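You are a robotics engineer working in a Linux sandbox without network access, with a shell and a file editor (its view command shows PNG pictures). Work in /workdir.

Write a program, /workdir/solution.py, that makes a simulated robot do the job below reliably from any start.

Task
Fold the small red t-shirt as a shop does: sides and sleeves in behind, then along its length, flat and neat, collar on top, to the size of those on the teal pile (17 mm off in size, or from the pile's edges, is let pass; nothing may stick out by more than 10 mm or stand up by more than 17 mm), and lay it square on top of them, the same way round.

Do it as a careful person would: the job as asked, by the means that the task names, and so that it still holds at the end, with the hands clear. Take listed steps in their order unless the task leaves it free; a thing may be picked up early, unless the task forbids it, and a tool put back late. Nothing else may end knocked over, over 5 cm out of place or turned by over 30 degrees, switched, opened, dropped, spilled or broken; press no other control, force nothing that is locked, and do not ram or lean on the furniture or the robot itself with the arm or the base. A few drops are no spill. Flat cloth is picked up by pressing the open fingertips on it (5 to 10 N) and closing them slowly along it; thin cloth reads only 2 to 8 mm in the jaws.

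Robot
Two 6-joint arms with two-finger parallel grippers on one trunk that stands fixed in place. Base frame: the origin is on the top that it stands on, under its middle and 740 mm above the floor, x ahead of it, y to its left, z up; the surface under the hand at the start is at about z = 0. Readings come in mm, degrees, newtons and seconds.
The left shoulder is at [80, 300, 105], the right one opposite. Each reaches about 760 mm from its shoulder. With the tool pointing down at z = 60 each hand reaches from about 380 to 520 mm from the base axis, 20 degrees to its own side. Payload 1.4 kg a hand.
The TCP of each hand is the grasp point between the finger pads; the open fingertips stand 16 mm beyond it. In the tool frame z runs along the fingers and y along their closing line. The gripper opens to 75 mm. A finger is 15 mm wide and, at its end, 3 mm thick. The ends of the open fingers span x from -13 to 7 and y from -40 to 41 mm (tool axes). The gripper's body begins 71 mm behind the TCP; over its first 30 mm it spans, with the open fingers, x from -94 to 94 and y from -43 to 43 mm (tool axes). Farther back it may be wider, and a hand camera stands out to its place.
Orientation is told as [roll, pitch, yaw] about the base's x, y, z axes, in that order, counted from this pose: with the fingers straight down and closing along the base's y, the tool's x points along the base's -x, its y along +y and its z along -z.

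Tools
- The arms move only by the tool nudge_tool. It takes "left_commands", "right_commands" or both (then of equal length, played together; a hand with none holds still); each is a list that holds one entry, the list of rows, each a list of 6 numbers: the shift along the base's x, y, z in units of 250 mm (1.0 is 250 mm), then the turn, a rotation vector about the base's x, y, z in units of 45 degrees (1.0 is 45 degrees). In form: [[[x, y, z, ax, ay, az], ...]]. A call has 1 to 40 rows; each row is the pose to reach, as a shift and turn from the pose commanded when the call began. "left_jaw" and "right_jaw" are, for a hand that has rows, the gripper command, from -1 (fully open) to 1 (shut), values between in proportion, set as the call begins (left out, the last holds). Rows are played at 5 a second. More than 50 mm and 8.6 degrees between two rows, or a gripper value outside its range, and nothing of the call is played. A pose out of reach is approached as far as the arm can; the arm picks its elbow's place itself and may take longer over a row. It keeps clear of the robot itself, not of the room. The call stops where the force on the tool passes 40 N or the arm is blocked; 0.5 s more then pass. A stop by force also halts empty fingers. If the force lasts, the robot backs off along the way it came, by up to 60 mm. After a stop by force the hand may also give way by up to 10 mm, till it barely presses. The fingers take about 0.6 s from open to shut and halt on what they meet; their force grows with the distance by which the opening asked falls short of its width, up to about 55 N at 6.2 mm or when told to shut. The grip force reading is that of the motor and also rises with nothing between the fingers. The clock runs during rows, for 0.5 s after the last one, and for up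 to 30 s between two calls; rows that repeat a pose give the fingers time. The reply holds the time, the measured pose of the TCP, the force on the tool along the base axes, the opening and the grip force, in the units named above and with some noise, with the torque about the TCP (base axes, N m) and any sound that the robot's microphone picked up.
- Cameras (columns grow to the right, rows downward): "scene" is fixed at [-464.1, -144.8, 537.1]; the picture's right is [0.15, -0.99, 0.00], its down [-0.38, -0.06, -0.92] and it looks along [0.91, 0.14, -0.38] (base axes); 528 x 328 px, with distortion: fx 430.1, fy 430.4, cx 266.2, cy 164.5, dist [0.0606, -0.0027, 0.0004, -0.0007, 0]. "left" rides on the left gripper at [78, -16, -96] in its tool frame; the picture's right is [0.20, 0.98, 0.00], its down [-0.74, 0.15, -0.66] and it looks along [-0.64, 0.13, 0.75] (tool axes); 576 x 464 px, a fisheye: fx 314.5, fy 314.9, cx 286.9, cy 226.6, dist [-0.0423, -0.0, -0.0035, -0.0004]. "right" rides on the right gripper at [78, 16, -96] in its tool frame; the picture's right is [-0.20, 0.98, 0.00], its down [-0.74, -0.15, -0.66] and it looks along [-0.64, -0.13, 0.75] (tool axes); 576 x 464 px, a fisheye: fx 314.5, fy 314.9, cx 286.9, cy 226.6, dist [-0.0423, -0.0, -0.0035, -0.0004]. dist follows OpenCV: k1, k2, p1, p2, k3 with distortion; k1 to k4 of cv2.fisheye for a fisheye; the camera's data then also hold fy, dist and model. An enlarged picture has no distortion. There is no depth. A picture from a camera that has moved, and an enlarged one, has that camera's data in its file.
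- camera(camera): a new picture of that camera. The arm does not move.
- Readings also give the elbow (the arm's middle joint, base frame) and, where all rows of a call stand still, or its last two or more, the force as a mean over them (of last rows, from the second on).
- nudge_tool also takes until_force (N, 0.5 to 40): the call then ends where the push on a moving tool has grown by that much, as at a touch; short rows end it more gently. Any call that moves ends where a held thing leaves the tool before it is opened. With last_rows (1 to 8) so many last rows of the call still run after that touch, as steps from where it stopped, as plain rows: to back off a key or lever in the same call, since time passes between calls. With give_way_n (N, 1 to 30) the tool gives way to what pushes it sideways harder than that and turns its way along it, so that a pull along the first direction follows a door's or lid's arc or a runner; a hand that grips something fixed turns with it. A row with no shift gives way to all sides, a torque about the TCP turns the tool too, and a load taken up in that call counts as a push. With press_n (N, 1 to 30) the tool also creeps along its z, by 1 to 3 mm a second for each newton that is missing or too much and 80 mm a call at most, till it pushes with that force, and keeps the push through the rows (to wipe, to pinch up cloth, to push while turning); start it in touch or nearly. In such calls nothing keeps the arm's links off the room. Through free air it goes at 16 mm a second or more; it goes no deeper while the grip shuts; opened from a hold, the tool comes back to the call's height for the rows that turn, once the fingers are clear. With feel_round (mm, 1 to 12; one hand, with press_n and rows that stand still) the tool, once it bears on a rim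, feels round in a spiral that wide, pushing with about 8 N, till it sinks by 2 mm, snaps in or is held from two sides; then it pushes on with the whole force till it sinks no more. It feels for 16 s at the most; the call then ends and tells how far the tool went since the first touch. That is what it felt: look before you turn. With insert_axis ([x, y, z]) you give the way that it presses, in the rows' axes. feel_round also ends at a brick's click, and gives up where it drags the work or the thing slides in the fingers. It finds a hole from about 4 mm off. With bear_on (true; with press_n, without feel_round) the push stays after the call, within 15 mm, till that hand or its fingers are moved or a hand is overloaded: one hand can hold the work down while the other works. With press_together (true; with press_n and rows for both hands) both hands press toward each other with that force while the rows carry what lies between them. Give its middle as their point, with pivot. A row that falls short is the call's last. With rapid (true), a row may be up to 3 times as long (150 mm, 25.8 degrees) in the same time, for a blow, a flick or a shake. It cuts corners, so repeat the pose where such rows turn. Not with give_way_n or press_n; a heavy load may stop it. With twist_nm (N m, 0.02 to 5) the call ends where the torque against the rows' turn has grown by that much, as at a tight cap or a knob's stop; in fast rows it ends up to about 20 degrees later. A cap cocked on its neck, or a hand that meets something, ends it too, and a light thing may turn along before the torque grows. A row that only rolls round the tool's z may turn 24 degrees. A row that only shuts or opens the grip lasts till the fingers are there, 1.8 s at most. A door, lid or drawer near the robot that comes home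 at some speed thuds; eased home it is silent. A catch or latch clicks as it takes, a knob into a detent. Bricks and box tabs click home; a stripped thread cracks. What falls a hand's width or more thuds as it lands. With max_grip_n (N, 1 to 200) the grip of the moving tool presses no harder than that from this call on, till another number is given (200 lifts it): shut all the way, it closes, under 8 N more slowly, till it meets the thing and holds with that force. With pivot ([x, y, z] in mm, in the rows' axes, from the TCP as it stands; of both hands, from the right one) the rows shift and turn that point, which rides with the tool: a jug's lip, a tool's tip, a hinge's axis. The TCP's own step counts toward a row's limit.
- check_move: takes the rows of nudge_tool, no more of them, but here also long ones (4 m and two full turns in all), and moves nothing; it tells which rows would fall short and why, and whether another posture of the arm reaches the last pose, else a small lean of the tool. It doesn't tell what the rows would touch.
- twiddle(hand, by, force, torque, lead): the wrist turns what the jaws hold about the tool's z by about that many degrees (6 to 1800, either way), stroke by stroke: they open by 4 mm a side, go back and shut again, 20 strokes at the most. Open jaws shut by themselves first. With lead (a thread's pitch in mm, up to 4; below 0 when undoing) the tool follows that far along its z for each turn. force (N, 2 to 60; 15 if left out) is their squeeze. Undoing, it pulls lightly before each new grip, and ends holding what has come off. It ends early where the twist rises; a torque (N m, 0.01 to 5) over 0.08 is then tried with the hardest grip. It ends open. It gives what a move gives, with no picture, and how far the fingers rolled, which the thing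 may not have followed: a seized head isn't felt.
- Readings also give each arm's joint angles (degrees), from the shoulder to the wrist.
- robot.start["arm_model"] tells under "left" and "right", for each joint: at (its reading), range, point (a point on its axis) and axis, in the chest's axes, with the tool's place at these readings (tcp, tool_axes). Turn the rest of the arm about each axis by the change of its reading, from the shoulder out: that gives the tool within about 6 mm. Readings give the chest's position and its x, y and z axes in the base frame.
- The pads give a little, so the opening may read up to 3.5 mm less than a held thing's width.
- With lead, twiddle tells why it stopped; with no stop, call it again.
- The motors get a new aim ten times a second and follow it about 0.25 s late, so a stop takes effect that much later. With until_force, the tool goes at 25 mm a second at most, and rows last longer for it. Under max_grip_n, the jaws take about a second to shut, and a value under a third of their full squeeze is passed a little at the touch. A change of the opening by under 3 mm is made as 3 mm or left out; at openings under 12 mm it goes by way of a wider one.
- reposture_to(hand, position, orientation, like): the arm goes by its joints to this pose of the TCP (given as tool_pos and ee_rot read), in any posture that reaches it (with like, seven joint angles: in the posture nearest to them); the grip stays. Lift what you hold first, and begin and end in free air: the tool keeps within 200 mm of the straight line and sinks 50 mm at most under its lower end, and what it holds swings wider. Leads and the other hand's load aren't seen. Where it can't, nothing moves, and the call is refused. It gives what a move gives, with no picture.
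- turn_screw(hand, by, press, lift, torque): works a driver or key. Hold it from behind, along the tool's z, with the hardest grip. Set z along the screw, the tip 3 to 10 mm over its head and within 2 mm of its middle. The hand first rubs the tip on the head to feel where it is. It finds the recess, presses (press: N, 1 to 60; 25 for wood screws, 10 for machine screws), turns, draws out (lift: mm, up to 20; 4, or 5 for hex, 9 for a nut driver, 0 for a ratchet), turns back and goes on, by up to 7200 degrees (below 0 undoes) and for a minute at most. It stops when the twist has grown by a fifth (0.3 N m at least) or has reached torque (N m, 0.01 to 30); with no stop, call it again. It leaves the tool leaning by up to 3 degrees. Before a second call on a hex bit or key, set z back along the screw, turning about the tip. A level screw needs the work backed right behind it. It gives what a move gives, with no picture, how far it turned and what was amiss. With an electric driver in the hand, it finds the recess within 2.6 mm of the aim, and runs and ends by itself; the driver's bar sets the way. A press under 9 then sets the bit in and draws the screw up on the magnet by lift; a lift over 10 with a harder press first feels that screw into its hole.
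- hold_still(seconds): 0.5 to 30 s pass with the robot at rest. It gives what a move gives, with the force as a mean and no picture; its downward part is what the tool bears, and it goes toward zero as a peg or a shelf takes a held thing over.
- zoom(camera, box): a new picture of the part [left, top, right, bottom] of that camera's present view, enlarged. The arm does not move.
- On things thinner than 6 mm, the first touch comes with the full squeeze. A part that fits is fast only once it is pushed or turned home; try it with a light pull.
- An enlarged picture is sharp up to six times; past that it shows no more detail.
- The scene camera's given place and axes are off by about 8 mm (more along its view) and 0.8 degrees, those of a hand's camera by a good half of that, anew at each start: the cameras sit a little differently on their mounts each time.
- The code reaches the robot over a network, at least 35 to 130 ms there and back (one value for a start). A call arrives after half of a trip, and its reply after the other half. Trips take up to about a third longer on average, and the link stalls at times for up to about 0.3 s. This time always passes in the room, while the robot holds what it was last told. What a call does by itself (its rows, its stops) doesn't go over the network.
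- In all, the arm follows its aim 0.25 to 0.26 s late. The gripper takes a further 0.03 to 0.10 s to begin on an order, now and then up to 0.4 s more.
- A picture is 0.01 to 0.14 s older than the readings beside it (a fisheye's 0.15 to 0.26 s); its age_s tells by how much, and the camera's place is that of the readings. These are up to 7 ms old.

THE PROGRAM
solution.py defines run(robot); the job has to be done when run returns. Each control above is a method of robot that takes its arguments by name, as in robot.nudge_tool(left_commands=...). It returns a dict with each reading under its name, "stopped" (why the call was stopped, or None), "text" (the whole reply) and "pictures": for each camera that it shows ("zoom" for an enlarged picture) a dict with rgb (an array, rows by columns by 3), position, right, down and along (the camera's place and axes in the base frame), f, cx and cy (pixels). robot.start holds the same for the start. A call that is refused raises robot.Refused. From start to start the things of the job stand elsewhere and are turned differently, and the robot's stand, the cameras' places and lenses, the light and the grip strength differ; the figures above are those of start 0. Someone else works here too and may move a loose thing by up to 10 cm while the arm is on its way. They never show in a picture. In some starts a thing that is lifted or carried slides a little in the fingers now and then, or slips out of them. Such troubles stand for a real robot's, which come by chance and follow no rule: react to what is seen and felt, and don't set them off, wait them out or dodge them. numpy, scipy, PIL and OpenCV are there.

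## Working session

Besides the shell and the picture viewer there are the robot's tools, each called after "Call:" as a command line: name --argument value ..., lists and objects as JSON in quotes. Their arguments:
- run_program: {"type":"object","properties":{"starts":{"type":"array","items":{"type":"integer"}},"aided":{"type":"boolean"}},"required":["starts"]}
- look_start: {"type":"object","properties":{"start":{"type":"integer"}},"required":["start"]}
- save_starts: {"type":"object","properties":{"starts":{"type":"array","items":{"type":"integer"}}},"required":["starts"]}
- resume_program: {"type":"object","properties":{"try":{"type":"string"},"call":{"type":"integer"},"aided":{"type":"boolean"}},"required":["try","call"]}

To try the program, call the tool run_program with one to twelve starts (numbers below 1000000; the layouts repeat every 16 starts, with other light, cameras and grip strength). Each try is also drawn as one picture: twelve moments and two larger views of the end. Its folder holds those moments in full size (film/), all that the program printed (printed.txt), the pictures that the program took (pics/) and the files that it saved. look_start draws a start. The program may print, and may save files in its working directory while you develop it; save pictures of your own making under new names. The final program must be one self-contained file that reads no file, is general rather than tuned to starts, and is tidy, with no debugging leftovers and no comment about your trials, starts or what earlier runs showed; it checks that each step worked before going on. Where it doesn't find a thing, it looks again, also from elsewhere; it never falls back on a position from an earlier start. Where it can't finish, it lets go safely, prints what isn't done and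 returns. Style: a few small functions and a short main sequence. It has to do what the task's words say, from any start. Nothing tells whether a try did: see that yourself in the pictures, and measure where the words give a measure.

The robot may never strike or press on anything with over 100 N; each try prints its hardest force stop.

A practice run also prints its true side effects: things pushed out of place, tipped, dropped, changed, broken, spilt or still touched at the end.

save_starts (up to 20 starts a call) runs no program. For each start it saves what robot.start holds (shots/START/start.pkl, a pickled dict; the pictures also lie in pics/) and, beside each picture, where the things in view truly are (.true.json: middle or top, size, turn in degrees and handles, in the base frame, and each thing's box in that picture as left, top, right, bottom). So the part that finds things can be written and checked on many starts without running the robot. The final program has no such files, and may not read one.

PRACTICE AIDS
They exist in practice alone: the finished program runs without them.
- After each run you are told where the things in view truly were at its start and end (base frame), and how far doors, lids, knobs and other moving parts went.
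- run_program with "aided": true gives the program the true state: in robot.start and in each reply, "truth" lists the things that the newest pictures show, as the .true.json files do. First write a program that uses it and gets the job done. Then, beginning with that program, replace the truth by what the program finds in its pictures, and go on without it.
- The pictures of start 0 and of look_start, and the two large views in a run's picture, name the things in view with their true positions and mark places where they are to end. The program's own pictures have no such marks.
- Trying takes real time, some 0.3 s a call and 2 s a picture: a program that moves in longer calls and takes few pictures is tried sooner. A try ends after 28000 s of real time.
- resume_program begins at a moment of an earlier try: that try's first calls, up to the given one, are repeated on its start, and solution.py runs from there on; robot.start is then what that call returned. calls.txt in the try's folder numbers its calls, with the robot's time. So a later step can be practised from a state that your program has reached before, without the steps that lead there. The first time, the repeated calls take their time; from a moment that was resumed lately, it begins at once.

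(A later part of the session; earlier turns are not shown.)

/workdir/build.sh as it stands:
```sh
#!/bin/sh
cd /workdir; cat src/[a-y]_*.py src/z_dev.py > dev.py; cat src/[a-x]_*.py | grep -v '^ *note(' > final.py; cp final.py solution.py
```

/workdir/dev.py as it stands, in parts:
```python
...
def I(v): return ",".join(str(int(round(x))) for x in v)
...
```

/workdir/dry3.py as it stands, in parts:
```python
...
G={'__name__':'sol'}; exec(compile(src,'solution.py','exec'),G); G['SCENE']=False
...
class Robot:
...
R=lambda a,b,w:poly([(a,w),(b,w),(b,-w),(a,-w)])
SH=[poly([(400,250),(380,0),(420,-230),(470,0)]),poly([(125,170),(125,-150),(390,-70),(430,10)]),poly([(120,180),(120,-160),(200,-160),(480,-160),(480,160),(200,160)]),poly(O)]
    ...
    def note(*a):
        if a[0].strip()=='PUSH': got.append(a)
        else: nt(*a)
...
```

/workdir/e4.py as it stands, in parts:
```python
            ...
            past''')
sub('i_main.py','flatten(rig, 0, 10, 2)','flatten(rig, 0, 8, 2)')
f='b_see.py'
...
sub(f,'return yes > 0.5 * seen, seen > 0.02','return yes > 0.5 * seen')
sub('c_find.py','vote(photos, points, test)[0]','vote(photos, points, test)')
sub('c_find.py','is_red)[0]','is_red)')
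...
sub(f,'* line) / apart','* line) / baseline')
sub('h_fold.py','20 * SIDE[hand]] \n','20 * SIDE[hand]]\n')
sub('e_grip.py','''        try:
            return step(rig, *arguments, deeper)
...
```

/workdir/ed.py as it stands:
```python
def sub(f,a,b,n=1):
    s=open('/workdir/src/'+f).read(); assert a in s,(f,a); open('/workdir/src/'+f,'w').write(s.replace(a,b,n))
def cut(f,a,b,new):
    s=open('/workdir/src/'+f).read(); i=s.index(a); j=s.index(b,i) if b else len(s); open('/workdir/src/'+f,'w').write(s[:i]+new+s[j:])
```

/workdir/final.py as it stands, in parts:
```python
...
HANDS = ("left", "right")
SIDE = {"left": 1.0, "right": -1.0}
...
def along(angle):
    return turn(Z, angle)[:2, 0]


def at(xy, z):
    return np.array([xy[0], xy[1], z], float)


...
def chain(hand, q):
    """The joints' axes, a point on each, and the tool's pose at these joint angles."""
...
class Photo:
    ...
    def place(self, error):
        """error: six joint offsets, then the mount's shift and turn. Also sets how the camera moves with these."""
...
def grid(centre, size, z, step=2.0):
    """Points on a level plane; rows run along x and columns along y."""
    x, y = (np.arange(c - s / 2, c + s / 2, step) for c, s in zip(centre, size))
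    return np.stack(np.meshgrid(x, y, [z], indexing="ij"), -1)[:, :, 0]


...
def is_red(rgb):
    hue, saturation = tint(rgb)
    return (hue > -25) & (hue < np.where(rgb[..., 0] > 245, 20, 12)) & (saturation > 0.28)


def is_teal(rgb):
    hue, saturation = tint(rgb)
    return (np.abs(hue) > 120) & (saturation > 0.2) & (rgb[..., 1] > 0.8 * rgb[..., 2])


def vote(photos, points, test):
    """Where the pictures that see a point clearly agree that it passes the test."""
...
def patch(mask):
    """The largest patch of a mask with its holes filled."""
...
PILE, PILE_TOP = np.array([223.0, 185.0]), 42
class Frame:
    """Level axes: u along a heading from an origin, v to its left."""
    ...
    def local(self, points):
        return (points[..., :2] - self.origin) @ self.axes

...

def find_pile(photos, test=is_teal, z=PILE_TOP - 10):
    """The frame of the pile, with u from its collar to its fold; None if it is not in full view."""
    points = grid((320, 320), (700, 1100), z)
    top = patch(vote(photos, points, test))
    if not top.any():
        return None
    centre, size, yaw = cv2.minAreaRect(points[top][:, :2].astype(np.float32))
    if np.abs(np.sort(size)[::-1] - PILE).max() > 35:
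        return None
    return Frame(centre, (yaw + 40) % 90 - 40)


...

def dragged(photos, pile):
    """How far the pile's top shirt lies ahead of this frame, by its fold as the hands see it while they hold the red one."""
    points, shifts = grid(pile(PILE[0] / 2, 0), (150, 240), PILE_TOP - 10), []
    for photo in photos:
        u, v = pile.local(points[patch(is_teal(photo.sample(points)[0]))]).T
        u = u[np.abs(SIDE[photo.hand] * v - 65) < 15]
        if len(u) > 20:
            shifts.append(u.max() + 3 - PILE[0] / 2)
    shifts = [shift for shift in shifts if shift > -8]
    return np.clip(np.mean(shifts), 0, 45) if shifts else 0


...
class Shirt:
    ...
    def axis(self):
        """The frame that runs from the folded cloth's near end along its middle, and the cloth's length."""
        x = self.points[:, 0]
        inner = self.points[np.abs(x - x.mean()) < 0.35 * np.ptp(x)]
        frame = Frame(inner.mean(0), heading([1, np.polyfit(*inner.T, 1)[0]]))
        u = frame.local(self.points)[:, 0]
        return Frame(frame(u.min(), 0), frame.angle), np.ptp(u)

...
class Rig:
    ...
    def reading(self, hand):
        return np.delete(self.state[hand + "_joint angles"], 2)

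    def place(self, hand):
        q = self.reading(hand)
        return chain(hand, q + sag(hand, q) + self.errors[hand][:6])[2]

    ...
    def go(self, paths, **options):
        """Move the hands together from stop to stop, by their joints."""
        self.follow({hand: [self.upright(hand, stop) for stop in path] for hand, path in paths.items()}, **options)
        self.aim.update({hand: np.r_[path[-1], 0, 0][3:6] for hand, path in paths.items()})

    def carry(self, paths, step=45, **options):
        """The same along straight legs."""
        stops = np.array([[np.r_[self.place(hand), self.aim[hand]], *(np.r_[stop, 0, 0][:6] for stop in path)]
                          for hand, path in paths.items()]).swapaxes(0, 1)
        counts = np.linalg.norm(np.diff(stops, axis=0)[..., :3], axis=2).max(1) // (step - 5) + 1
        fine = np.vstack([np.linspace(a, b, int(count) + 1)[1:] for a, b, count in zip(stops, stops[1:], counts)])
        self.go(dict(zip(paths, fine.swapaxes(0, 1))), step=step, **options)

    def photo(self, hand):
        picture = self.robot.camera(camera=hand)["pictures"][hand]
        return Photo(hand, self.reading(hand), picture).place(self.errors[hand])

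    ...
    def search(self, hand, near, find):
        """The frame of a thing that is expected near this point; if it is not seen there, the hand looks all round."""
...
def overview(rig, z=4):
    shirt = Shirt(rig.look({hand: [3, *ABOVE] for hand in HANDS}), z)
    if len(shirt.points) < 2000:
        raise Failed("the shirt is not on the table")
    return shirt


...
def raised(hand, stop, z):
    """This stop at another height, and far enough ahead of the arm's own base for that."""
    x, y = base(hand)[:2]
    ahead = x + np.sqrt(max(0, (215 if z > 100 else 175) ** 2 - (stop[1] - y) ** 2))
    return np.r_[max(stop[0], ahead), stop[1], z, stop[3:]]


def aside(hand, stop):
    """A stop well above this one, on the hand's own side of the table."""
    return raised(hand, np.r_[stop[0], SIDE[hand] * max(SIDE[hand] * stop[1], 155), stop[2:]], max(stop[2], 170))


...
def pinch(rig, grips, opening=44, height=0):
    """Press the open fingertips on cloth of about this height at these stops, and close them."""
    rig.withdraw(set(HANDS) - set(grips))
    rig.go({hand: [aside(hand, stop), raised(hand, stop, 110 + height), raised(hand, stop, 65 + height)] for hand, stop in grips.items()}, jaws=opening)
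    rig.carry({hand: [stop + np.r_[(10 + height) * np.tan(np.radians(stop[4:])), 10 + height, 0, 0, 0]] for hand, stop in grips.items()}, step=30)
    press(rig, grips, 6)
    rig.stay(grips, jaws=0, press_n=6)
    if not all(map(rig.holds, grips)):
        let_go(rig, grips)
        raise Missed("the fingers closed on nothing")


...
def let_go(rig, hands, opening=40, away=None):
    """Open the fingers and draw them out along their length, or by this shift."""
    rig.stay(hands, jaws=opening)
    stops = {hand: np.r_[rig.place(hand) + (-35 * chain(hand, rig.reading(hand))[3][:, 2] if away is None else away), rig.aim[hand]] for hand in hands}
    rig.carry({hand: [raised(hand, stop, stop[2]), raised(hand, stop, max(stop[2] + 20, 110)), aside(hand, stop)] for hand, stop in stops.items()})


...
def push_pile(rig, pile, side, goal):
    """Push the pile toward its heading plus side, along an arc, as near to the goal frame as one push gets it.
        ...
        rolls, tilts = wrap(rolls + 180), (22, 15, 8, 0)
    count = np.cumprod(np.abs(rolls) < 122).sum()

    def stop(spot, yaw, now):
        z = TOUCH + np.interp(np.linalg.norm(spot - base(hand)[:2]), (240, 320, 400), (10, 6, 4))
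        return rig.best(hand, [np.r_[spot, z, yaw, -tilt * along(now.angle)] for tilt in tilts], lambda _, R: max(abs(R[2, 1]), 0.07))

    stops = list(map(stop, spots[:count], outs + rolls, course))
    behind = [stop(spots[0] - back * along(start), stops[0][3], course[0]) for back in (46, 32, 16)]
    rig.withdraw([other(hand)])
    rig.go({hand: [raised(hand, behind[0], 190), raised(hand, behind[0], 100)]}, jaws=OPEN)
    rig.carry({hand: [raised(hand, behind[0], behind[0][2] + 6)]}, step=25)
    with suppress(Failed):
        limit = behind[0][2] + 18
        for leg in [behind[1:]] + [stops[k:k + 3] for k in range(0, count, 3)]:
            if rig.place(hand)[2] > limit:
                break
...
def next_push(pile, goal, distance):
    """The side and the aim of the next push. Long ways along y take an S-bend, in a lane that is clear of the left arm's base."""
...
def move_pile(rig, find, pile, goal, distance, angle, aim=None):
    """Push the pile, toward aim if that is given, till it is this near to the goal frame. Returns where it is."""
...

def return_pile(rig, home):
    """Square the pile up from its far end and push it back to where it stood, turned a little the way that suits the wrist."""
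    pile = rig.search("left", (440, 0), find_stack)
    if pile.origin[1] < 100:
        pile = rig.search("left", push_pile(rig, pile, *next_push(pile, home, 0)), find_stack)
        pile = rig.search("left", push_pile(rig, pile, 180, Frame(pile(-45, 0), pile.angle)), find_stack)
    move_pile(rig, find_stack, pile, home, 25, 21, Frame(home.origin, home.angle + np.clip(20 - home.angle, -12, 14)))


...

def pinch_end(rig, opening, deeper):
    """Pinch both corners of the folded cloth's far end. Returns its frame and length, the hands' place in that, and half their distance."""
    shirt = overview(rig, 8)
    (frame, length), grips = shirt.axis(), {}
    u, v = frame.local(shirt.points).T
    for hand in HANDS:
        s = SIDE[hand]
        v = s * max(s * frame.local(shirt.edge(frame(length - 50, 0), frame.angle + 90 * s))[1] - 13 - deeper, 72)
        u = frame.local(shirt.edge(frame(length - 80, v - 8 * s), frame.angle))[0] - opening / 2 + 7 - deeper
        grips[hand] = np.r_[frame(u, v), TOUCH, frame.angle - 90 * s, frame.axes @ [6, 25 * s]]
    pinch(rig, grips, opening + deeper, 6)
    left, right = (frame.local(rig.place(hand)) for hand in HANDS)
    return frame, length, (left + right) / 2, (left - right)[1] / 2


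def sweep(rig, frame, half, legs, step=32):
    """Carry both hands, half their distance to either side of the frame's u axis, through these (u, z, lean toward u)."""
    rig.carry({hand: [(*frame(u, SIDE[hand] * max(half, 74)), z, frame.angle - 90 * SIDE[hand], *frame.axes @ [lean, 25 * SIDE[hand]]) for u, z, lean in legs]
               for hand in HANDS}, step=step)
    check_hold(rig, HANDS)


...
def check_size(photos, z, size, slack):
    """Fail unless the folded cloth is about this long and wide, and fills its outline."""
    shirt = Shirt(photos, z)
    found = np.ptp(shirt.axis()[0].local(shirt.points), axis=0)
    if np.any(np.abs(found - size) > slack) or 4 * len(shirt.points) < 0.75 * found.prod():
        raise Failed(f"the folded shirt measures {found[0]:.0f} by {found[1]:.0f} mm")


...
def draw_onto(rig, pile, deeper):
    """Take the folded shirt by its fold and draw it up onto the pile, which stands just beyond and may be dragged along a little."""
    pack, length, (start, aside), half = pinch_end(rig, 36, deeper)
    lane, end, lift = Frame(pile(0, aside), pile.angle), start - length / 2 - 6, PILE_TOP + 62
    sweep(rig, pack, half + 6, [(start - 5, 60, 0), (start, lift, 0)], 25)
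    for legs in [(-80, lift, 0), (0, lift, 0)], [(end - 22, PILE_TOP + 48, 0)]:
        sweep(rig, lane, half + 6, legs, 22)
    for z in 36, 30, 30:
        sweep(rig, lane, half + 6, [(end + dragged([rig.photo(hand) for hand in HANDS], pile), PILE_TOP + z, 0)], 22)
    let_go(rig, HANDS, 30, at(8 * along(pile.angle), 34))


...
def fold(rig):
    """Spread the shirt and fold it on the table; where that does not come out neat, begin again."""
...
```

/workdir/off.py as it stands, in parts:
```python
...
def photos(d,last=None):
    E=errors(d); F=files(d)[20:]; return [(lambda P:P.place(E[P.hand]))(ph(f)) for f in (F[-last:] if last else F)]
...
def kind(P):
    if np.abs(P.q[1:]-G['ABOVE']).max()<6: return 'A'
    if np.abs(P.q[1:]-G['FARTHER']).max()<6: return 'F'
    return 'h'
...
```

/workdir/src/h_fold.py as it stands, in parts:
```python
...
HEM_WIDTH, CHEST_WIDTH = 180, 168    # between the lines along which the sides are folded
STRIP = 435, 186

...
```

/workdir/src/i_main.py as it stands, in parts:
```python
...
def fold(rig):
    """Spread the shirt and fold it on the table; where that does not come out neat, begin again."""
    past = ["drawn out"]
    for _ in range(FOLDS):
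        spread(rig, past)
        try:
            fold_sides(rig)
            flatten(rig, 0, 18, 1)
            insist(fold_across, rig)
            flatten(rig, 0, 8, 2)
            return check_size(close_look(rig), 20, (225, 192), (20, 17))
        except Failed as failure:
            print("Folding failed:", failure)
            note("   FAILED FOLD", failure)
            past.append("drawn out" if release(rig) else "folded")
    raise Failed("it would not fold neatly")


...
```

View /tmp/v.png

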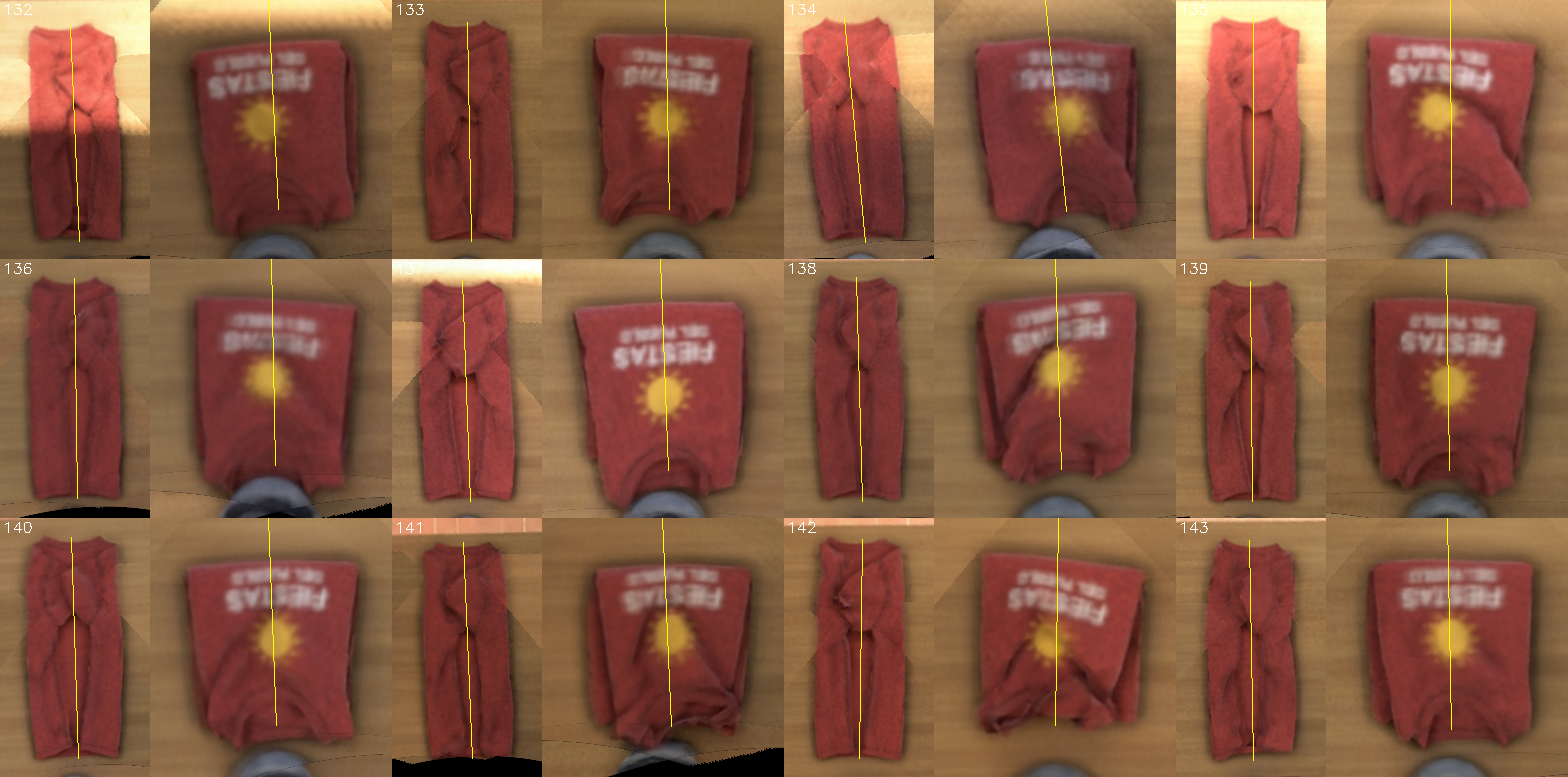

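```bash
cd /workdir && cat > /tmp/e.py <<'EOF'
from ed import *
cut('c_find.py','def find_pile(photos','def dragged(','''class Pile(Frame):
    """The frame of the lowest shirt, with u from its collar to its fold, and how far the upper ones overhang that fold."""

    def __init__(self, centre, angle, length):
        self.overhang = max(length - PILE[0] - 10, 0)
        super().__init__(centre - self.overhang / 2 * along(angle), angle)


def find_pile(photos, test=is_teal, z=PILE_TOP - 10, spur=1, slack=35):
    """The pile by its outline, spurs of fewer than so many cells aside; None if it is not in full view."""
    points = grid((320, 320), (700, 1100), z)
    top = cv2.morphologyEx(patch(vote(photos, points, test)).astype(np.uint8), cv2.MORPH_OPEN, np.ones((spur, spur))) > 0
    if not top.any():
        return None
    centre, size, yaw = cv2.minAreaRect(points[top][:, :2].astype(np.float32))
    note("   PILE", I(centre), round((yaw + 40) % 90 - 40), I(size))
    excess = np.sort(size)[::-1] - PILE
    if excess.min() < -35 or excess.max() > slack:
        return None
    return Pile(centre, (yaw + 40) % 90 - 40, max(size))


def find_stack(photos):
    """The same where the red shirt may lie on top, and the shirts not yet flush."""
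    return find_pile(photos, lambda rgb: is_teal(rgb) | is_red(rgb), PILE_TOP + 10, 7, 65) or find_pile(photos)


''')
sub('f_things.py','for back in (46, 32, 16)]','for back in np.linspace(46 + pile.overhang * (side == 180), 16, 3)]')
sub('f_things.py','''    behind = [stop(spots[0] - back * along(start), stops[0][3], course[0]) for back in np.linspace(46 + pile.overhang * (side == 180), 16, 3)]
''','''    run_up = np.linspace(46 + pile.overhang * (side == 180), 16, 3)
    behind = [stop(spots[0] - back * along(start), stops[0][3], course[0]) for back in run_up]
''')
cut('f_things.py','def return_pile(','    move_pile(rig, find_stack, pile, home, 25','''def square_up(rig, pile, home):
    """Push the pile to where the left hand reaches its far end, and from there push its shirts flush."""
    for _ in range(3):
        if pile.origin[1] < 100:
            pile = rig.search("left", push_pile(rig, pile, *next_push(pile, home, 0)), find_stack)
    far = pile.origin[0] - 20
    for _ in range(2):
        if pile.origin[0] > far:
            pile = rig.search("left", push_pile(rig, pile, 180, Frame(pile(-45, 0), pile.angle)), find_stack)
    return pile


def return_pile(rig, home):
    """Square the pile up and push it back to where it stood, turned a little the way that suits the wrist."""
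    pile = rig.search("left", (440, 0), find_stack)
    if pile.origin[1] < 100:
        pile = square_up(rig, pile, home)
''')
sub('h_fold.py','def pinch_end(rig, opening, deeper):','def pinch_end(rig, opening, deeper, floor=0):')
sub('h_fold.py','''    """Pinch both corners of the folded cloth's far end. Returns its frame and length, the hands' place in that, and half their distance."""
    shirt = overview(rig, 8)
''','''    """Pinch both corners of the folded cloth's far end.

    Returns the cloth's frame and length, the hands' place in that frame, and half their distance.
    """
    shirt = overview(rig, floor + 8)
''')
sub('h_fold.py','pinch(rig, grips, opening + deeper, 6)','pinch(rig, grips, opening + deeper, floor + 6)')
cut('h_fold.py','    pack, length, (start, aside), half = pinch_end(rig, 36, deeper)','    let_go(rig, HANDS, 30, at(8','''    part_way = pile.local(overview(rig, 8).points)[:, 0].max() > 15 - PILE[0] / 2    # as after a slip
    pack, length, (start, offset), half = pinch_end(rig, 36, deeper, PILE_TOP * part_way)
    lane, end, lift = Frame(pile(0, offset), pile.angle), PILE[0] / 2 - 10 - (length - start), PILE_TOP + 62
    over = [(u, lift, 0) for u in (-80, 0) if u > pile.local(pack(start, 0))[0]]
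    try:
        sweep(rig, pack, half + 6, [(start - 5, 80 if part_way else 60, 0), (start, lift, 0)], 25)
        for legs in filter(None, (over, [(end - 22, PILE_TOP + 48, 0)])):
            sweep(rig, lane, half + 6, legs, 22)
    except Failed as failure:
        print("Taking the folded shirt once more:", failure)
        let_go(rig, HANDS)
        raise Missed from None
    with suppress(Failed):
        for z in 36, 30, 30:
            sweep(rig, lane, half + 6, [(end + dragged([rig.photo(hand) for hand in HANDS], pile), PILE_TOP + z, 0)], 22)
''')
sub('h_fold.py','found = np.ptp(shirt.axis()[0].local(shirt.points), axis=0)','found = np.ptp(np.percentile(shirt.axis()[0].local(shirt.points), (0.15, 99.85), axis=0), axis=0)')
sub('h_fold.py','''    rig.carry({hand: [(*frame(u, SIDE[hand] * max(half, 74)), z, frame.angle - 90 * SIDE[hand], *frame.axes @ [lean, 25 * SIDE[hand]]) for u, z, lean in legs]
               for hand in HANDS}, step=step)
''','''    rig.carry({hand: [(*frame(u, s * max(half, 74)), z, frame.angle - 90 * s, *frame.axes @ [lean, 25 * s]) for u, z, lean in legs]
               for hand, s in SIDE.items()}, step=step)
''')
sub('e_grip.py','''    rig.go({hand: [aside(hand, stop), raised(hand, stop, 110 + height), raised(hand, stop, 65 + height)] for hand, stop in grips.items()}, jaws=opening)
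    rig.carry({hand: [stop + np.r_[(10 + height) * np.tan(np.radians(stop[4:])), 10 + height, 0, 0, 0]] for hand, stop in grips.items()}, step=30)
''','''    rig.go({hand: [aside(hand, stop), raised(hand, stop, 110 + height), raised(hand, stop, 65 + height)]
            for hand, stop in grips.items()}, jaws=opening)
    rig.carry({hand: [stop + (10 + height) * np.r_[np.tan(np.radians(stop[4:])), 1, 0, 0, 0]] for hand, stop in grips.items()}, step=30)
''')
sub('e_grip.py','''    stops = {hand: np.r_[rig.place(hand) + (-35 * chain(hand, rig.reading(hand))[3][:, 2] if away is None else away), rig.aim[hand]] for hand in hands}
    rig.carry({hand: [raised(hand, stop, stop[2]), raised(hand, stop, max(stop[2] + 20, 110)), aside(hand, stop)] for hand, stop in stops.items()})
''','''    shifts = {hand: -35 * chain(hand, rig.reading(hand))[3][:, 2] if away is None else away for hand in hands}
    stops = {hand: np.r_[rig.place(hand) + shifts[hand], rig.aim[hand]] for hand in hands}
    rig.carry({hand: [raised(hand, stop, stop[2]), raised(hand, stop, max(stop[2] + 20, 110)), aside(hand, stop)]
               for hand, stop in stops.items()})
''')
EOF
PYTHONPATH=. python3 /tmp/e.py && ./build.sh && awk 'length>145{print FILENAME":"FNR": "length}' final.py; cat > o5.py <<'EOF'
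from off import *
O={'__name__':'o'}; exec(open('old/final039.py').read(),O)
def size(ps,z,new):
    sh=G['Shirt'](ps,z); L=sh.axis()[0].local(sh.points)
    return np.round(np.ptp(np.percentile(L,(0.15,99.85),axis=0) if new else L,axis=0)).astype(int).tolist()
f=lambda p:p and f"{p.origin[0]:.0f},{p.origin[1]:.0f},{p.angle:.0f}"+(f"+{p.overhang:.0f}" if hasattr(p,'overhang') else '')
for s in range(132,144):
    d=f'runs/039_start{s}'; P=photos(d,125); k=''.join(kind(p) for p in P); i=k.rfind('FF')+2; h=k.rfind('hhhhhh')
    L=[p for p in P[i:] if p.hand=='left']; tr=[L[j:j+3] for j in range(0,len(L),3)]
    if s in(132,137): tr=tr[:1]
    if s==142: tr=tr[:5]
    j=k[:h-8].rfind('FF')+2
    pile=G['find_pile'](P[h-8:h-2]); assert f(pile).split('+')[0]==f(O['find_pile'](P[h-8:h-2]))
    print(s,'pack',size(P[j-6:j],20,0),size(P[j-6:j],20,1),'top',size(P[i-6:i],56,0),size(P[i-6:i],56,1),'gap',round(pile.local(G['Shirt'](P[h-2:h],8).points)[:,0].max()),'|',*[f"{f(O['find_stack'](t))}>{f(G['find_stack'](t))}" for t in (tr[0],tr[min(1,len(tr)-1)],tr[-1])])
EOF
python3 o5.py; sed -n 1,200p dry3.py
```

```text
final.py:247: 147
132 pack [229, 188] [223, 185] top [225, 186] [221, 186] gap -144 | None>426,31,0+23 None>426,31,0+23 None>426,31,0+23
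133 pack [222, 183] [220, 182] top [225, 181] [220, 178] gap -142 | 429,-6,-9>429,-3,-6+8 417,152,13>419,154,15+0 320,529,8>324,531,8+0
134 pack [225, 190] [220, 187] top [230, 190] [224, 188] gap -159 | 444,17,0>444,17,0+1 420,152,18>420,152,18+0 341,622,19>337,621,18+9
135 pack [222, 194] [216, 192] top [230, 198] [224, 194] gap -155 | 441,-19,-6>436,-19,-6+13 420,151,17>419,150,17+2 222,496,-7>226,499,-5+0
136 pack [231, 188] [225, 185] top [228, 189] [224, 187] gap -153 | 438,-14,-6>439,-15,-6+0 412,141,16>413,140,16+0 207,620,21>207,620,21+0
137 pack [239, 199] [234, 194] top [254, 192] [240, 190] gap -150 | None>429,-6,-3+19 None>429,-6,-3+19 None>429,-6,-3+19
138 pack [223, 184] [220, 182] top [225, 187] [220, 185] gap -141 | 430,-3,-8>431,-3,-8+0 415,146,16>415,146,16+0 362,515,10>362,515,10+0
139 pack [228, 191] [223, 188] top [222, 190] [218, 185] gap -152 | 432,-14,-6>427,-13,-6+12 411,152,16>410,152,14+2 303,562,16>302,562,17+4
140 pack [222, 200] [217, 197] top [218, 194] [216, 190] gap -142 | 423,3,0>420,3,0+7 391,157,19>392,156,18+0 217,503,-7>219,503,-7+0
141 pack [220, 186] [216, 185] top [217, 190] [213, 188] gap -148 | 408,-11,-5>409,-11,-5+0 381,152,17>381,153,17+0 336,501,10>337,502,10+0
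142 pack [226, 186] [221, 185] top [226, 192] [221, 189] gap -148 | 442,-11,-8>431,-10,-10+22 435,78,6>429,77,5+15 None>419,216,17+30
143 pack [218, 191] [214, 189] top [219, 194] [217, 191] gap -154 | 432,4,-6>433,4,-6+0 418,155,14>420,156,14+0 355,593,4>354,594,4+4
"""kinematic dry run with recorded pictures: checks reach, row limits and sim time"""
import sys,os,pickle,numpy as np
os.makedirs('/tmp/dry%s_start0'%sys.argv[2],exist_ok=True); src=open('/workdir/dev.py').read(); os.chdir('/tmp/dry%s_start0'%sys.argv[2])
if os.path.exists('recs.pkl'): os.remove('recs.pkl')
G={'__name__':'sol'}; exec(compile(src,'solution.py','exec'),G); G['SCENE']=False
sys.path.insert(0,'/workdir'); import base0
L=pickle.load(open('/workdir/runs/012_start0/log.pkl','rb'))
class Robot:
    Refused=RuntimeError
    def __init__(s):
        s.start=pickle.load(open('/workdir/shots/0/start.pkl','rb')); s.q={h:np.delete(s.start[h+'_joint angles'],2) for h in G['HANDS']}; s.w={h:75 for h in s.q}; s.t=0
    def nudge_tool(s,**k):
        P={}
        for h in s.q:
            if h+'_jaw' in k: s.w[h]=max(4,(1-k[h+'_jaw'])*37.5)
            if h+'_commands' in k:
                rows=np.array(k[h+'_commands'][0]); p0,R0=base0.fk(h,s.q[h]); pp,RR=p0,R0; P[h]=[]
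                for r in rows:
                    p=p0+r[:3]*250; R=G['Rotation'].from_rotvec(r[3:]*45,degrees=True).as_matrix()@R0
                    if np.linalg.norm(p-pp)>(150 if k.get('rapid') else 50) or np.degrees(G['Rotation'].from_matrix(R@RR.T).magnitude())>(25.8 if k.get('rapid') else 8.6): G['note']('  !!row too long')
                    if base0.margin(h,p,R)<0: G['note']('  !!limit',h,p.round())
                    pp,RR=p,R; P[h].append(base0.ik(h,p,R))
                    if p[2]<10: G['note']('  !!low',h,p.round())
                s.q[h]=base0.ik(h,pp,RR) if not(abs(p0[0]-560)<25 and p0[2]>380 and len(rows)<3 and abs(p0[1])>(140 if len(SH)==10 else 235)) else s.q[h]
        n=len(next(iter(P.values())))
        def sp(h,q):
            _,J,p,R=G['chain'](h,q); return np.array([J[2],J[3],J[4],J[4]+R@[0,0,36],p,(J[1]+J[2])/2,(J[2]+J[3])/2])
        rr=np.array([85,64,70,70,38,50,47])
        d=min((np.linalg.norm(sp('left',P['left'][i] if 'left' in P else s.q['left'])[:,None]-sp('right',P['right'][i] if 'right' in P else s.q['right']),axis=2)-rr-rr[:,None]).min() for i in range(n))
        if d<38: G['note']('  !!gap',round(d),G['_where'](),*[G['I'](base0.fk(h,s.q[h])[0]) for h in s.q])
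        for h in P:
            for q in P[h]:
                _,J,p,R=G['chain'](h,q); B=p+np.array([[a,b,c] for a in np.linspace(-94,94,9) for b in(-43,0,43) for c in(-71,-101)])@R.T
                if np.hypot(B[:,0],B[:,1]).min()<38: G['note']('  !!pole',h,round(np.hypot(B[:,0],B[:,1]).min()),G['_where']()); break
        s.t+=n*.2+.6; r=dict(time=s.t,stopped=None,text='time')
        for h in s.q:
            p,R=base0.fk(h,s.q[h]); r.update({h+'_tool_pos':list(p),h+'_ee_rot':list(base0.rpy(R)),h+'_force':[0,0,0],h+'_width':s.w[h],h+'_grip_force':50*(s.w[h]<5),h+'_joint angles':list(np.insert(s.q[h],2,0))})
        return r
    def camera(s,camera):
        e=min((e for e in L[:22] if e['cam']==camera),key=lambda e:np.abs(np.delete(e[camera+'_joint angles'],2)-s.q[camera]).sum())
        p=dict(e['pic']); p0,R0=base0.fk(camera,np.delete(e[camera+'_joint angles'],2)); p1,R1=base0.fk(camera,s.q[camera]); D=R1@R0.T
        p['position']=p1+D@(p['position']-p0)
        for k in ('right','down','along'): p[k]=D@p[k]
        return dict(pictures={camera:p})
def cal(rig):
    [rig.follow({h:[q] for h in G['HANDS']}) for q in G['SURVEY']]; rig.errors=pickle.load(open(f'/workdir/v/E{sys.argv[1]}.pkl','rb'))
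G['calibrate']=cal


S0=G['Shirt']; F=G['Frame']
def poly(P,pr=False):
    T=G['TABLE']; s=S0.__new__(S0); m=np.zeros(T.shape[:2],np.uint8); P=(np.array(P,float)-T[0,0,:2])/2
    G['cv2'].fillPoly(m,[P[:,::-1].astype(np.int32)],1); s.mask=m>0; s.points=T[s.mask][:,:2]; s.shows_print=pr; return s
O=G['OUTLINE']+[138,0]
f=lambda lo,hi,dx=0:np.c_[O[:,0]+dx,np.clip(O[:,1],lo,hi)]
def g(l,r,dx=0):
    P=O.copy(); P[0,1]=l; P[-1,1]=r; return P+[dx,0]
R=lambda a,b,w:poly([(a,w),(b,w),(b,-w),(a,-w)])
SH=[poly([(400,250),(380,0),(420,-230),(470,0)]),poly([(125,170),(125,-150),(390,-70),(430,10)]),poly([(120,180),(120,-160),(200,-160),(480,-160),(480,160),(200,160)]),poly(O)]
SH+=[poly(O),poly(O),poly(g(88,-160)),poly(f(-300,88)),poly(f(-300,88)),poly(f(-88,88)),poly(f(-88,88,-60)),poly(f(-88,88,-60))]
if os.environ.get('WAY'): G['V']['way']=os.environ['WAY']
SH+=[R(60,284,95)]*2
if os.environ.get('PILE'): SH=SH[-2:]
def ov(rig,z=4):
    rig.follow({h:[[3,*G['ABOVE']]] for h in G['HANDS']},jaws=75); return SH.pop(0)
G['overview']=ov
G['Rig'].photo=lambda s,h:None
_p=np.load('/workdir/v/piles.npy')[int(sys.argv[2])%16]; W=dict(pile=F(_p[:2],_p[2]),basket=F(*[((279,-267),9),((387,-124),-31),((317,-182),35),((339,-111),-23)][int(sys.argv[2])%4]))
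G['find_pile']=lambda ph,*a:W['pile']; G['find_basket']=lambda ph:W['basket']
_pp,_sb=G['push_pile'],G['slide_basket']
def pp(rig,pile,side,goal):
    go=rig.go; leans=[]; nt=G['note']; got=[]
    def spy(paths,**k):
        for h,P in paths.items():
            if len(k)==0:
                for st in P: R=G['chain'](h,rig.upright(h,st)+rig.errors[h][:6])[3]; leans.append(np.degrees(abs(R[2,1])))
        return go(paths,**k)
    def note(*a):
        if a[0].strip()=='PUSH': got.append(a)
        else: nt(*a)
    rig.go=spy; G['note']=note; e=_pp(rig,pile,side,goal); del rig.go; G['note']=nt
    _g=[float(x) for x in got[0][4].split(',')]; W['pile']=F(_g[:2],_g[2]); nt('  !!',*got[0][1:],'side',round(max(leans))); return e
def sb(rig,b,goal): _sb(rig,b,goal); W['basket']=goal
G['push_pile'],G['slide_basket']=pp,sb
def fakeshirt(ph,z=4):
    if z==20: s=poly([(150,-330),(320,-330),(320,-200),(150,-200)]); s.flap=lambda:(np.array([250.,-335]),-85); return s
    return poly([W['pile'](a*110,b*92) for a,b in((1,1),(1,-1),(-1,-1),(-1,1))])
G['Shirt']=fakeshirt
G['lumps']=lambda ph,floor,lim:[W['pile'](a*98,b*78) if floor else np.array([172+a*96,b*78]) for a,b in((1,1),(1,-1),(-1,-1),(-1,0),(-1,1))]
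if os.environ.get('PILE'):
    for k in ('spread','fold_sides','fold_onto','take_out','move_basket','fold_across','draw_onto'): G[k]=lambda *a:(F((0,0),0))
G['check_size']=lambda *a:None; G['dragged']=lambda *a:20
G['START']=int(sys.argv[2])
G['run'](Robot()); print(''.join(l for l in open('log.txt') if os.environ.get('ALL') or '!!' in l or 'EXC' in l or 'FAILED' in l),end='')
```

```bash
cd /workdir && cat > /tmp/e.py <<'EOF'
from ed import *
sub('h_fold.py','STRIP = 435, 186','STRIP = 431, 183')
sub('i_main.py','(225, 192), (20, 17)','(221, 189), (20, 17)')
EOF
PYTHONPATH=. python3 /tmp/e.py && ./build.sh && python3 - <<'EOF'
s=open('/workdir/dry3.py').read()
s=s.replace("SH+=[R(60,284,95)]*2","SH+=[R(60,284,95)]*3\nif os.environ.get('SLIP'): SH+=[R(*eval(os.environ['SLIP']),95)]*2")
s=s.replace("S0=G['Shirt']; F=G['Frame']","S0=G['Shirt']; F=G['Frame']; F.overhang=25")
s=s.replace("G['START']=int(sys.argv[2])","""if os.environ.get('SLIP'):
    _sw=G['sweep']; N=[0]
    def sw(rig,fr,half,legs,step=32):
        _sw(rig,fr,half,legs,step)
        if step==22:
            N[0]+=1
            if N[0]==1: raise G['Failed']('slip')
    G['sweep']=sw
G['START']=int(sys.argv[2])""").replace("len(SH)==10","len(SH)==11+2*('SLIP' in os.environ)")
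open('/workdir/dry3.py','w').write(s)
EOF
(python3 dry3.py 8 4 | grep -v '!!low' | cut -c1-120 | uniq -c > /tmp/d1 & SLIP=200,425 python3 dry3.py 8 14 | grep -v '!!low' | cut -c1-120| uniq -c > /tmp/d2; wait); cat /tmp/d1; echo; cat /tmp/d2; grep -A30 draw_onto /tmp/dry14_start0/log.txt | grep draw_onto | cut -c1-150 | sed 's/real.*draw_onto//' | tail -22
```

```text
      1   !! 0 213,532,-24 to 292,510,-7 roll 73,115 tilts 0,0 side 1
      1   !! 0 292,510,-7 to 384,512,10 roll -66,-25 tilts 22,22 side 1
      1   !! -90 384,512,10 to 417,312,8 roll 55,81 tilts 0,0,0,0 side 1
      1   !! -90 417,312,8 to 428,211,4 roll 81,93 tilts 0,0 side 1
      1   !! -90 428,211,4 to 432,105,0 roll 93,104 tilts 0,0 side 1
      1   !! -90 432,105,0 to 432,-1,0 roll 105,119 tilts 0,0 side 1
      1   !! 90 432,-1,0 to 410,145,17 roll -115,-115 tilts 0,0,0 side 4
      1   !! 180 410,145,17 to 367,132,17 roll 32,35 tilts 0 side 3
      1   !! 90 367,132,17 to 339,319,0 roll -33,-73 tilts 0,0,0 side 1
      1   !! 90 339,319,0 to 340,414,-1 roll -74,-94 tilts 0,0 side 1
      1   !! 90 340,414,-1 to 343,509,-3 roll -94,-115 tilts 0,0 side 1
      1   !! 180 343,509,-3 to 212,524,-10 roll -29,-46 tilts 0,0,0 side 3

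      1 Taking the folded shirt once more: slip
      1   !! 0 344,495,-25 to 369,485,-20 roll 103,116 tilts 0 side 1
      1   !! -90 369,485,-20 to 366,295,18 roll 26,90 tilts 0,0,0 side 1
      1   !! -90 366,295,18 to 398,202,20 roll 90,111 tilts 0,0 side 1
      1   !! -90 398,202,20 to 424,102,9 roll 110,113 tilts 0,0 side 1
      1   !! -90 424,102,9 to 432,-1,0 roll 114,117 tilts 0,0 side 1
      1   !! 90 432,-1,0 to 410,145,17 roll -115,-115 tilts 0,0,0 side 4
      1   !! 180 410,145,17 to 367,132,17 roll 32,35 tilts 0 side 3
      1   !! 90 367,132,17 to 333,311,4 roll -33,-67 tilts 0,0,0 side 1
      1   !! 90 333,311,4 to 332,403,-3 roll -68,-95 tilts 0,0 side 1
      1   !! 90 332,403,-3 to 341,480,-10 roll -95,-119 tilts 0,0 side 1
#309 t=658 /pinch_end/pinch/pinch n=24 | l 274,82,71 -7,-25,-89 F0,0,0 w36.0 g0 | r 274,-84,71 9,-21,89 F0,0,0 w36.0 g
#310 t=659 /pinch_end/pinch/pinch n=2 | l 276,89,32 -7,-25,-89 F0,0,0 w36.0 g0 | r 276,-92,32 9,-21,89 F0,0,0 w36.0 g0
#311 t=660 /pinch_end/pinch/pinch/press n=4 | l 276,89,32 -7,-25,-89 F0,0,0 w36.0 g0 | r 276,-92,32 9,-21,89 F0,0,0 w3
#312 t=661 /pinch_end/pinch/pinch n=1 | l 276,89,32 -7,-25,-89 F0,0,0 w4.0 g50 | r 276,-92,32 9,-21,89 F0,0,0 w4.0 g50
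#313 t=663 /sweep n=5 | l 276,96,104 -1,-25,-91 F0,0,0 w4.0 g50 | r 276,-98,104 2,-21,91 F0,0,0 w4.0 g50 
#314 t=665 /sweep n=10 | l 432,95,104 -1,-26,-91 F0,0,0 w4.0 g50 | r 432,-98,104 3,-22,90 F0,0,0 w4.0 g50 
#315 t=666 /let_go/let_go n=1 | l 432,95,104 -1,-26,-91 F0,0,0 w40.0 g0 | r 432,-98,104 3,-22,90 F0,0,0 w40.0 g0 
#316 t=668 /let_go/let_go n=4 | l 433,155,170 2,-27,-92 F0,0,0 w40.0 g0 | r 434,-155,170 -3,-24,93 F0,0,0 w40.0 g0 
#317 t=672  n=21 | l 321,159,409 -48,28,59 F0,0,0 w75.0 g0 | r 322,-138,428 48,28,-59 F0,0,0 w75.0 g0 
#318 t=673 /pinch_end n=1 | l 321,159,409 -48,28,59 F0,0,0 w75.0 g0 | r 322,-138,428 48,28,-59 F0,0,0 w75.0 g0 
#319 t=678 /pinch_end/pinch/pinch n=23 | l 410,78,113 -7,-25,-89 F0,0,0 w40.0 g0 | r 410,-80,113 9,-22,89 F0,0,0 w40.0
#320 t=679 /pinch_end/pinch/pinch n=2 | l 416,105,74 -7,-25,-89 F0,0,0 w40.0 g0 | r 416,-107,74 10,-22,89 F0,0,0 w40.0
#321 t=681 /pinch_end/pinch/pinch/press n=4 | l 416,105,74 -7,-25,-89 F0,0,0 w40.0 g0 | r 416,-107,74 10,-22,89 F0,0,0
#322 t=682 /pinch_end/pinch/pinch n=1 | l 416,105,74 -7,-25,-89 F0,0,0 w4.0 g50 | r 416,-107,74 10,-22,89 F0,0,0 w4.0 
#323 t=683 /sweep n=3 | l 416,111,104 -1,-26,-91 F0,0,0 w4.0 g50 | r 416,-113,104 3,-22,90 F0,0,0 w4.0 g50 
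#324 t=684 /sweep n=1 | l 432,111,104 -1,-26,-91 F0,0,0 w4.0 g50 | r 432,-113,104 3,-22,90 F0,0,0 w4.0 g50 
#325 t=685 /sweep n=5 | l 504,111,90 -1,-26,-91 F0,0,0 w4.0 g50 | r 503,-113,90 3,-22,90 F0,0,0 w4.0 g50 
#326 t=686 /sweep n=3 | l 546,111,78 6,-28,-94 F0,0,0 w4.0 g50 | r 546,-113,78 -3,-24,93 F0,0,0 w4.0 g50 
#327 t=687 /sweep n=1 | l 546,111,72 6,-28,-94 F0,0,0 w4.0 g50 | r 546,-113,72 -3,-24,93 F0,0,0 w4.0 g50 
#328 t=688 /sweep n=1 | l 546,111,72 6,-28,-94 F0,0,0 w4.0 g50 | r 546,-113,72 -3,-24,93 F0,0,0 w4.0 g50 
#329 t=689 /let_go/let_go n=1 | l 546,111,72 6,-28,-94 F0,0,0 w30.0 g0 | r 546,-113,72 -3,-24,93 F0,0,0 w30.0 g0 
#330 t=690 /let_go/let_go n=4 | l 553,155,170 19,-30,-100 F0,0,0 w30.0 g0 | r 553,-155,170 -16,-26,98 F0,0,0 w30.0 g0 
```

```bash
cd /workdir && cat > o6.py <<'EOF'
from off import *
for s in range(132,144):
    d=f'runs/039_start{s}'; P=photos(d,135); k=''.join(kind(p) for p in P); out=[]
    for i in range(len(P)-5):
        if k[i:i+6]=='AAAAFF':
            sh=G['Shirt'](P[i:i+6],12); L=sh.axis()[0].local(sh.points)
            if np.ptp(L[:,0])>350: out.append((np.round(np.ptp(L,axis=0)).tolist(),np.round(np.ptp(np.percentile(L,(0.15,99.85),axis=0),axis=0)).tolist()))
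    print(s,out[:1])
EOF
python3 o6.py
```

```text
132 [([428.0, 183.0], [421.0, 181.0])]
133 [([435.0, 179.0], [426.0, 176.0])]
134 [([446.0, 187.0], [433.0, 182.0])]
135 [([434.0, 188.0], [430.0, 188.0])]
136 [([437.0, 184.0], [431.0, 182.0])]
137 [([435.0, 190.0], [428.0, 187.0])]
138 [([445.0, 178.0], [435.0, 175.0])]
139 [([433.0, 180.0], [429.0, 176.0])]
140 [([440.0, 193.0], [433.0, 190.0])]
141 [([429.0, 176.0], [422.0, 173.0])]
142 [([437.0, 182.0], [431.0, 180.0])]
143 [([434.0, 178.0], [425.0, 176.0])]
```

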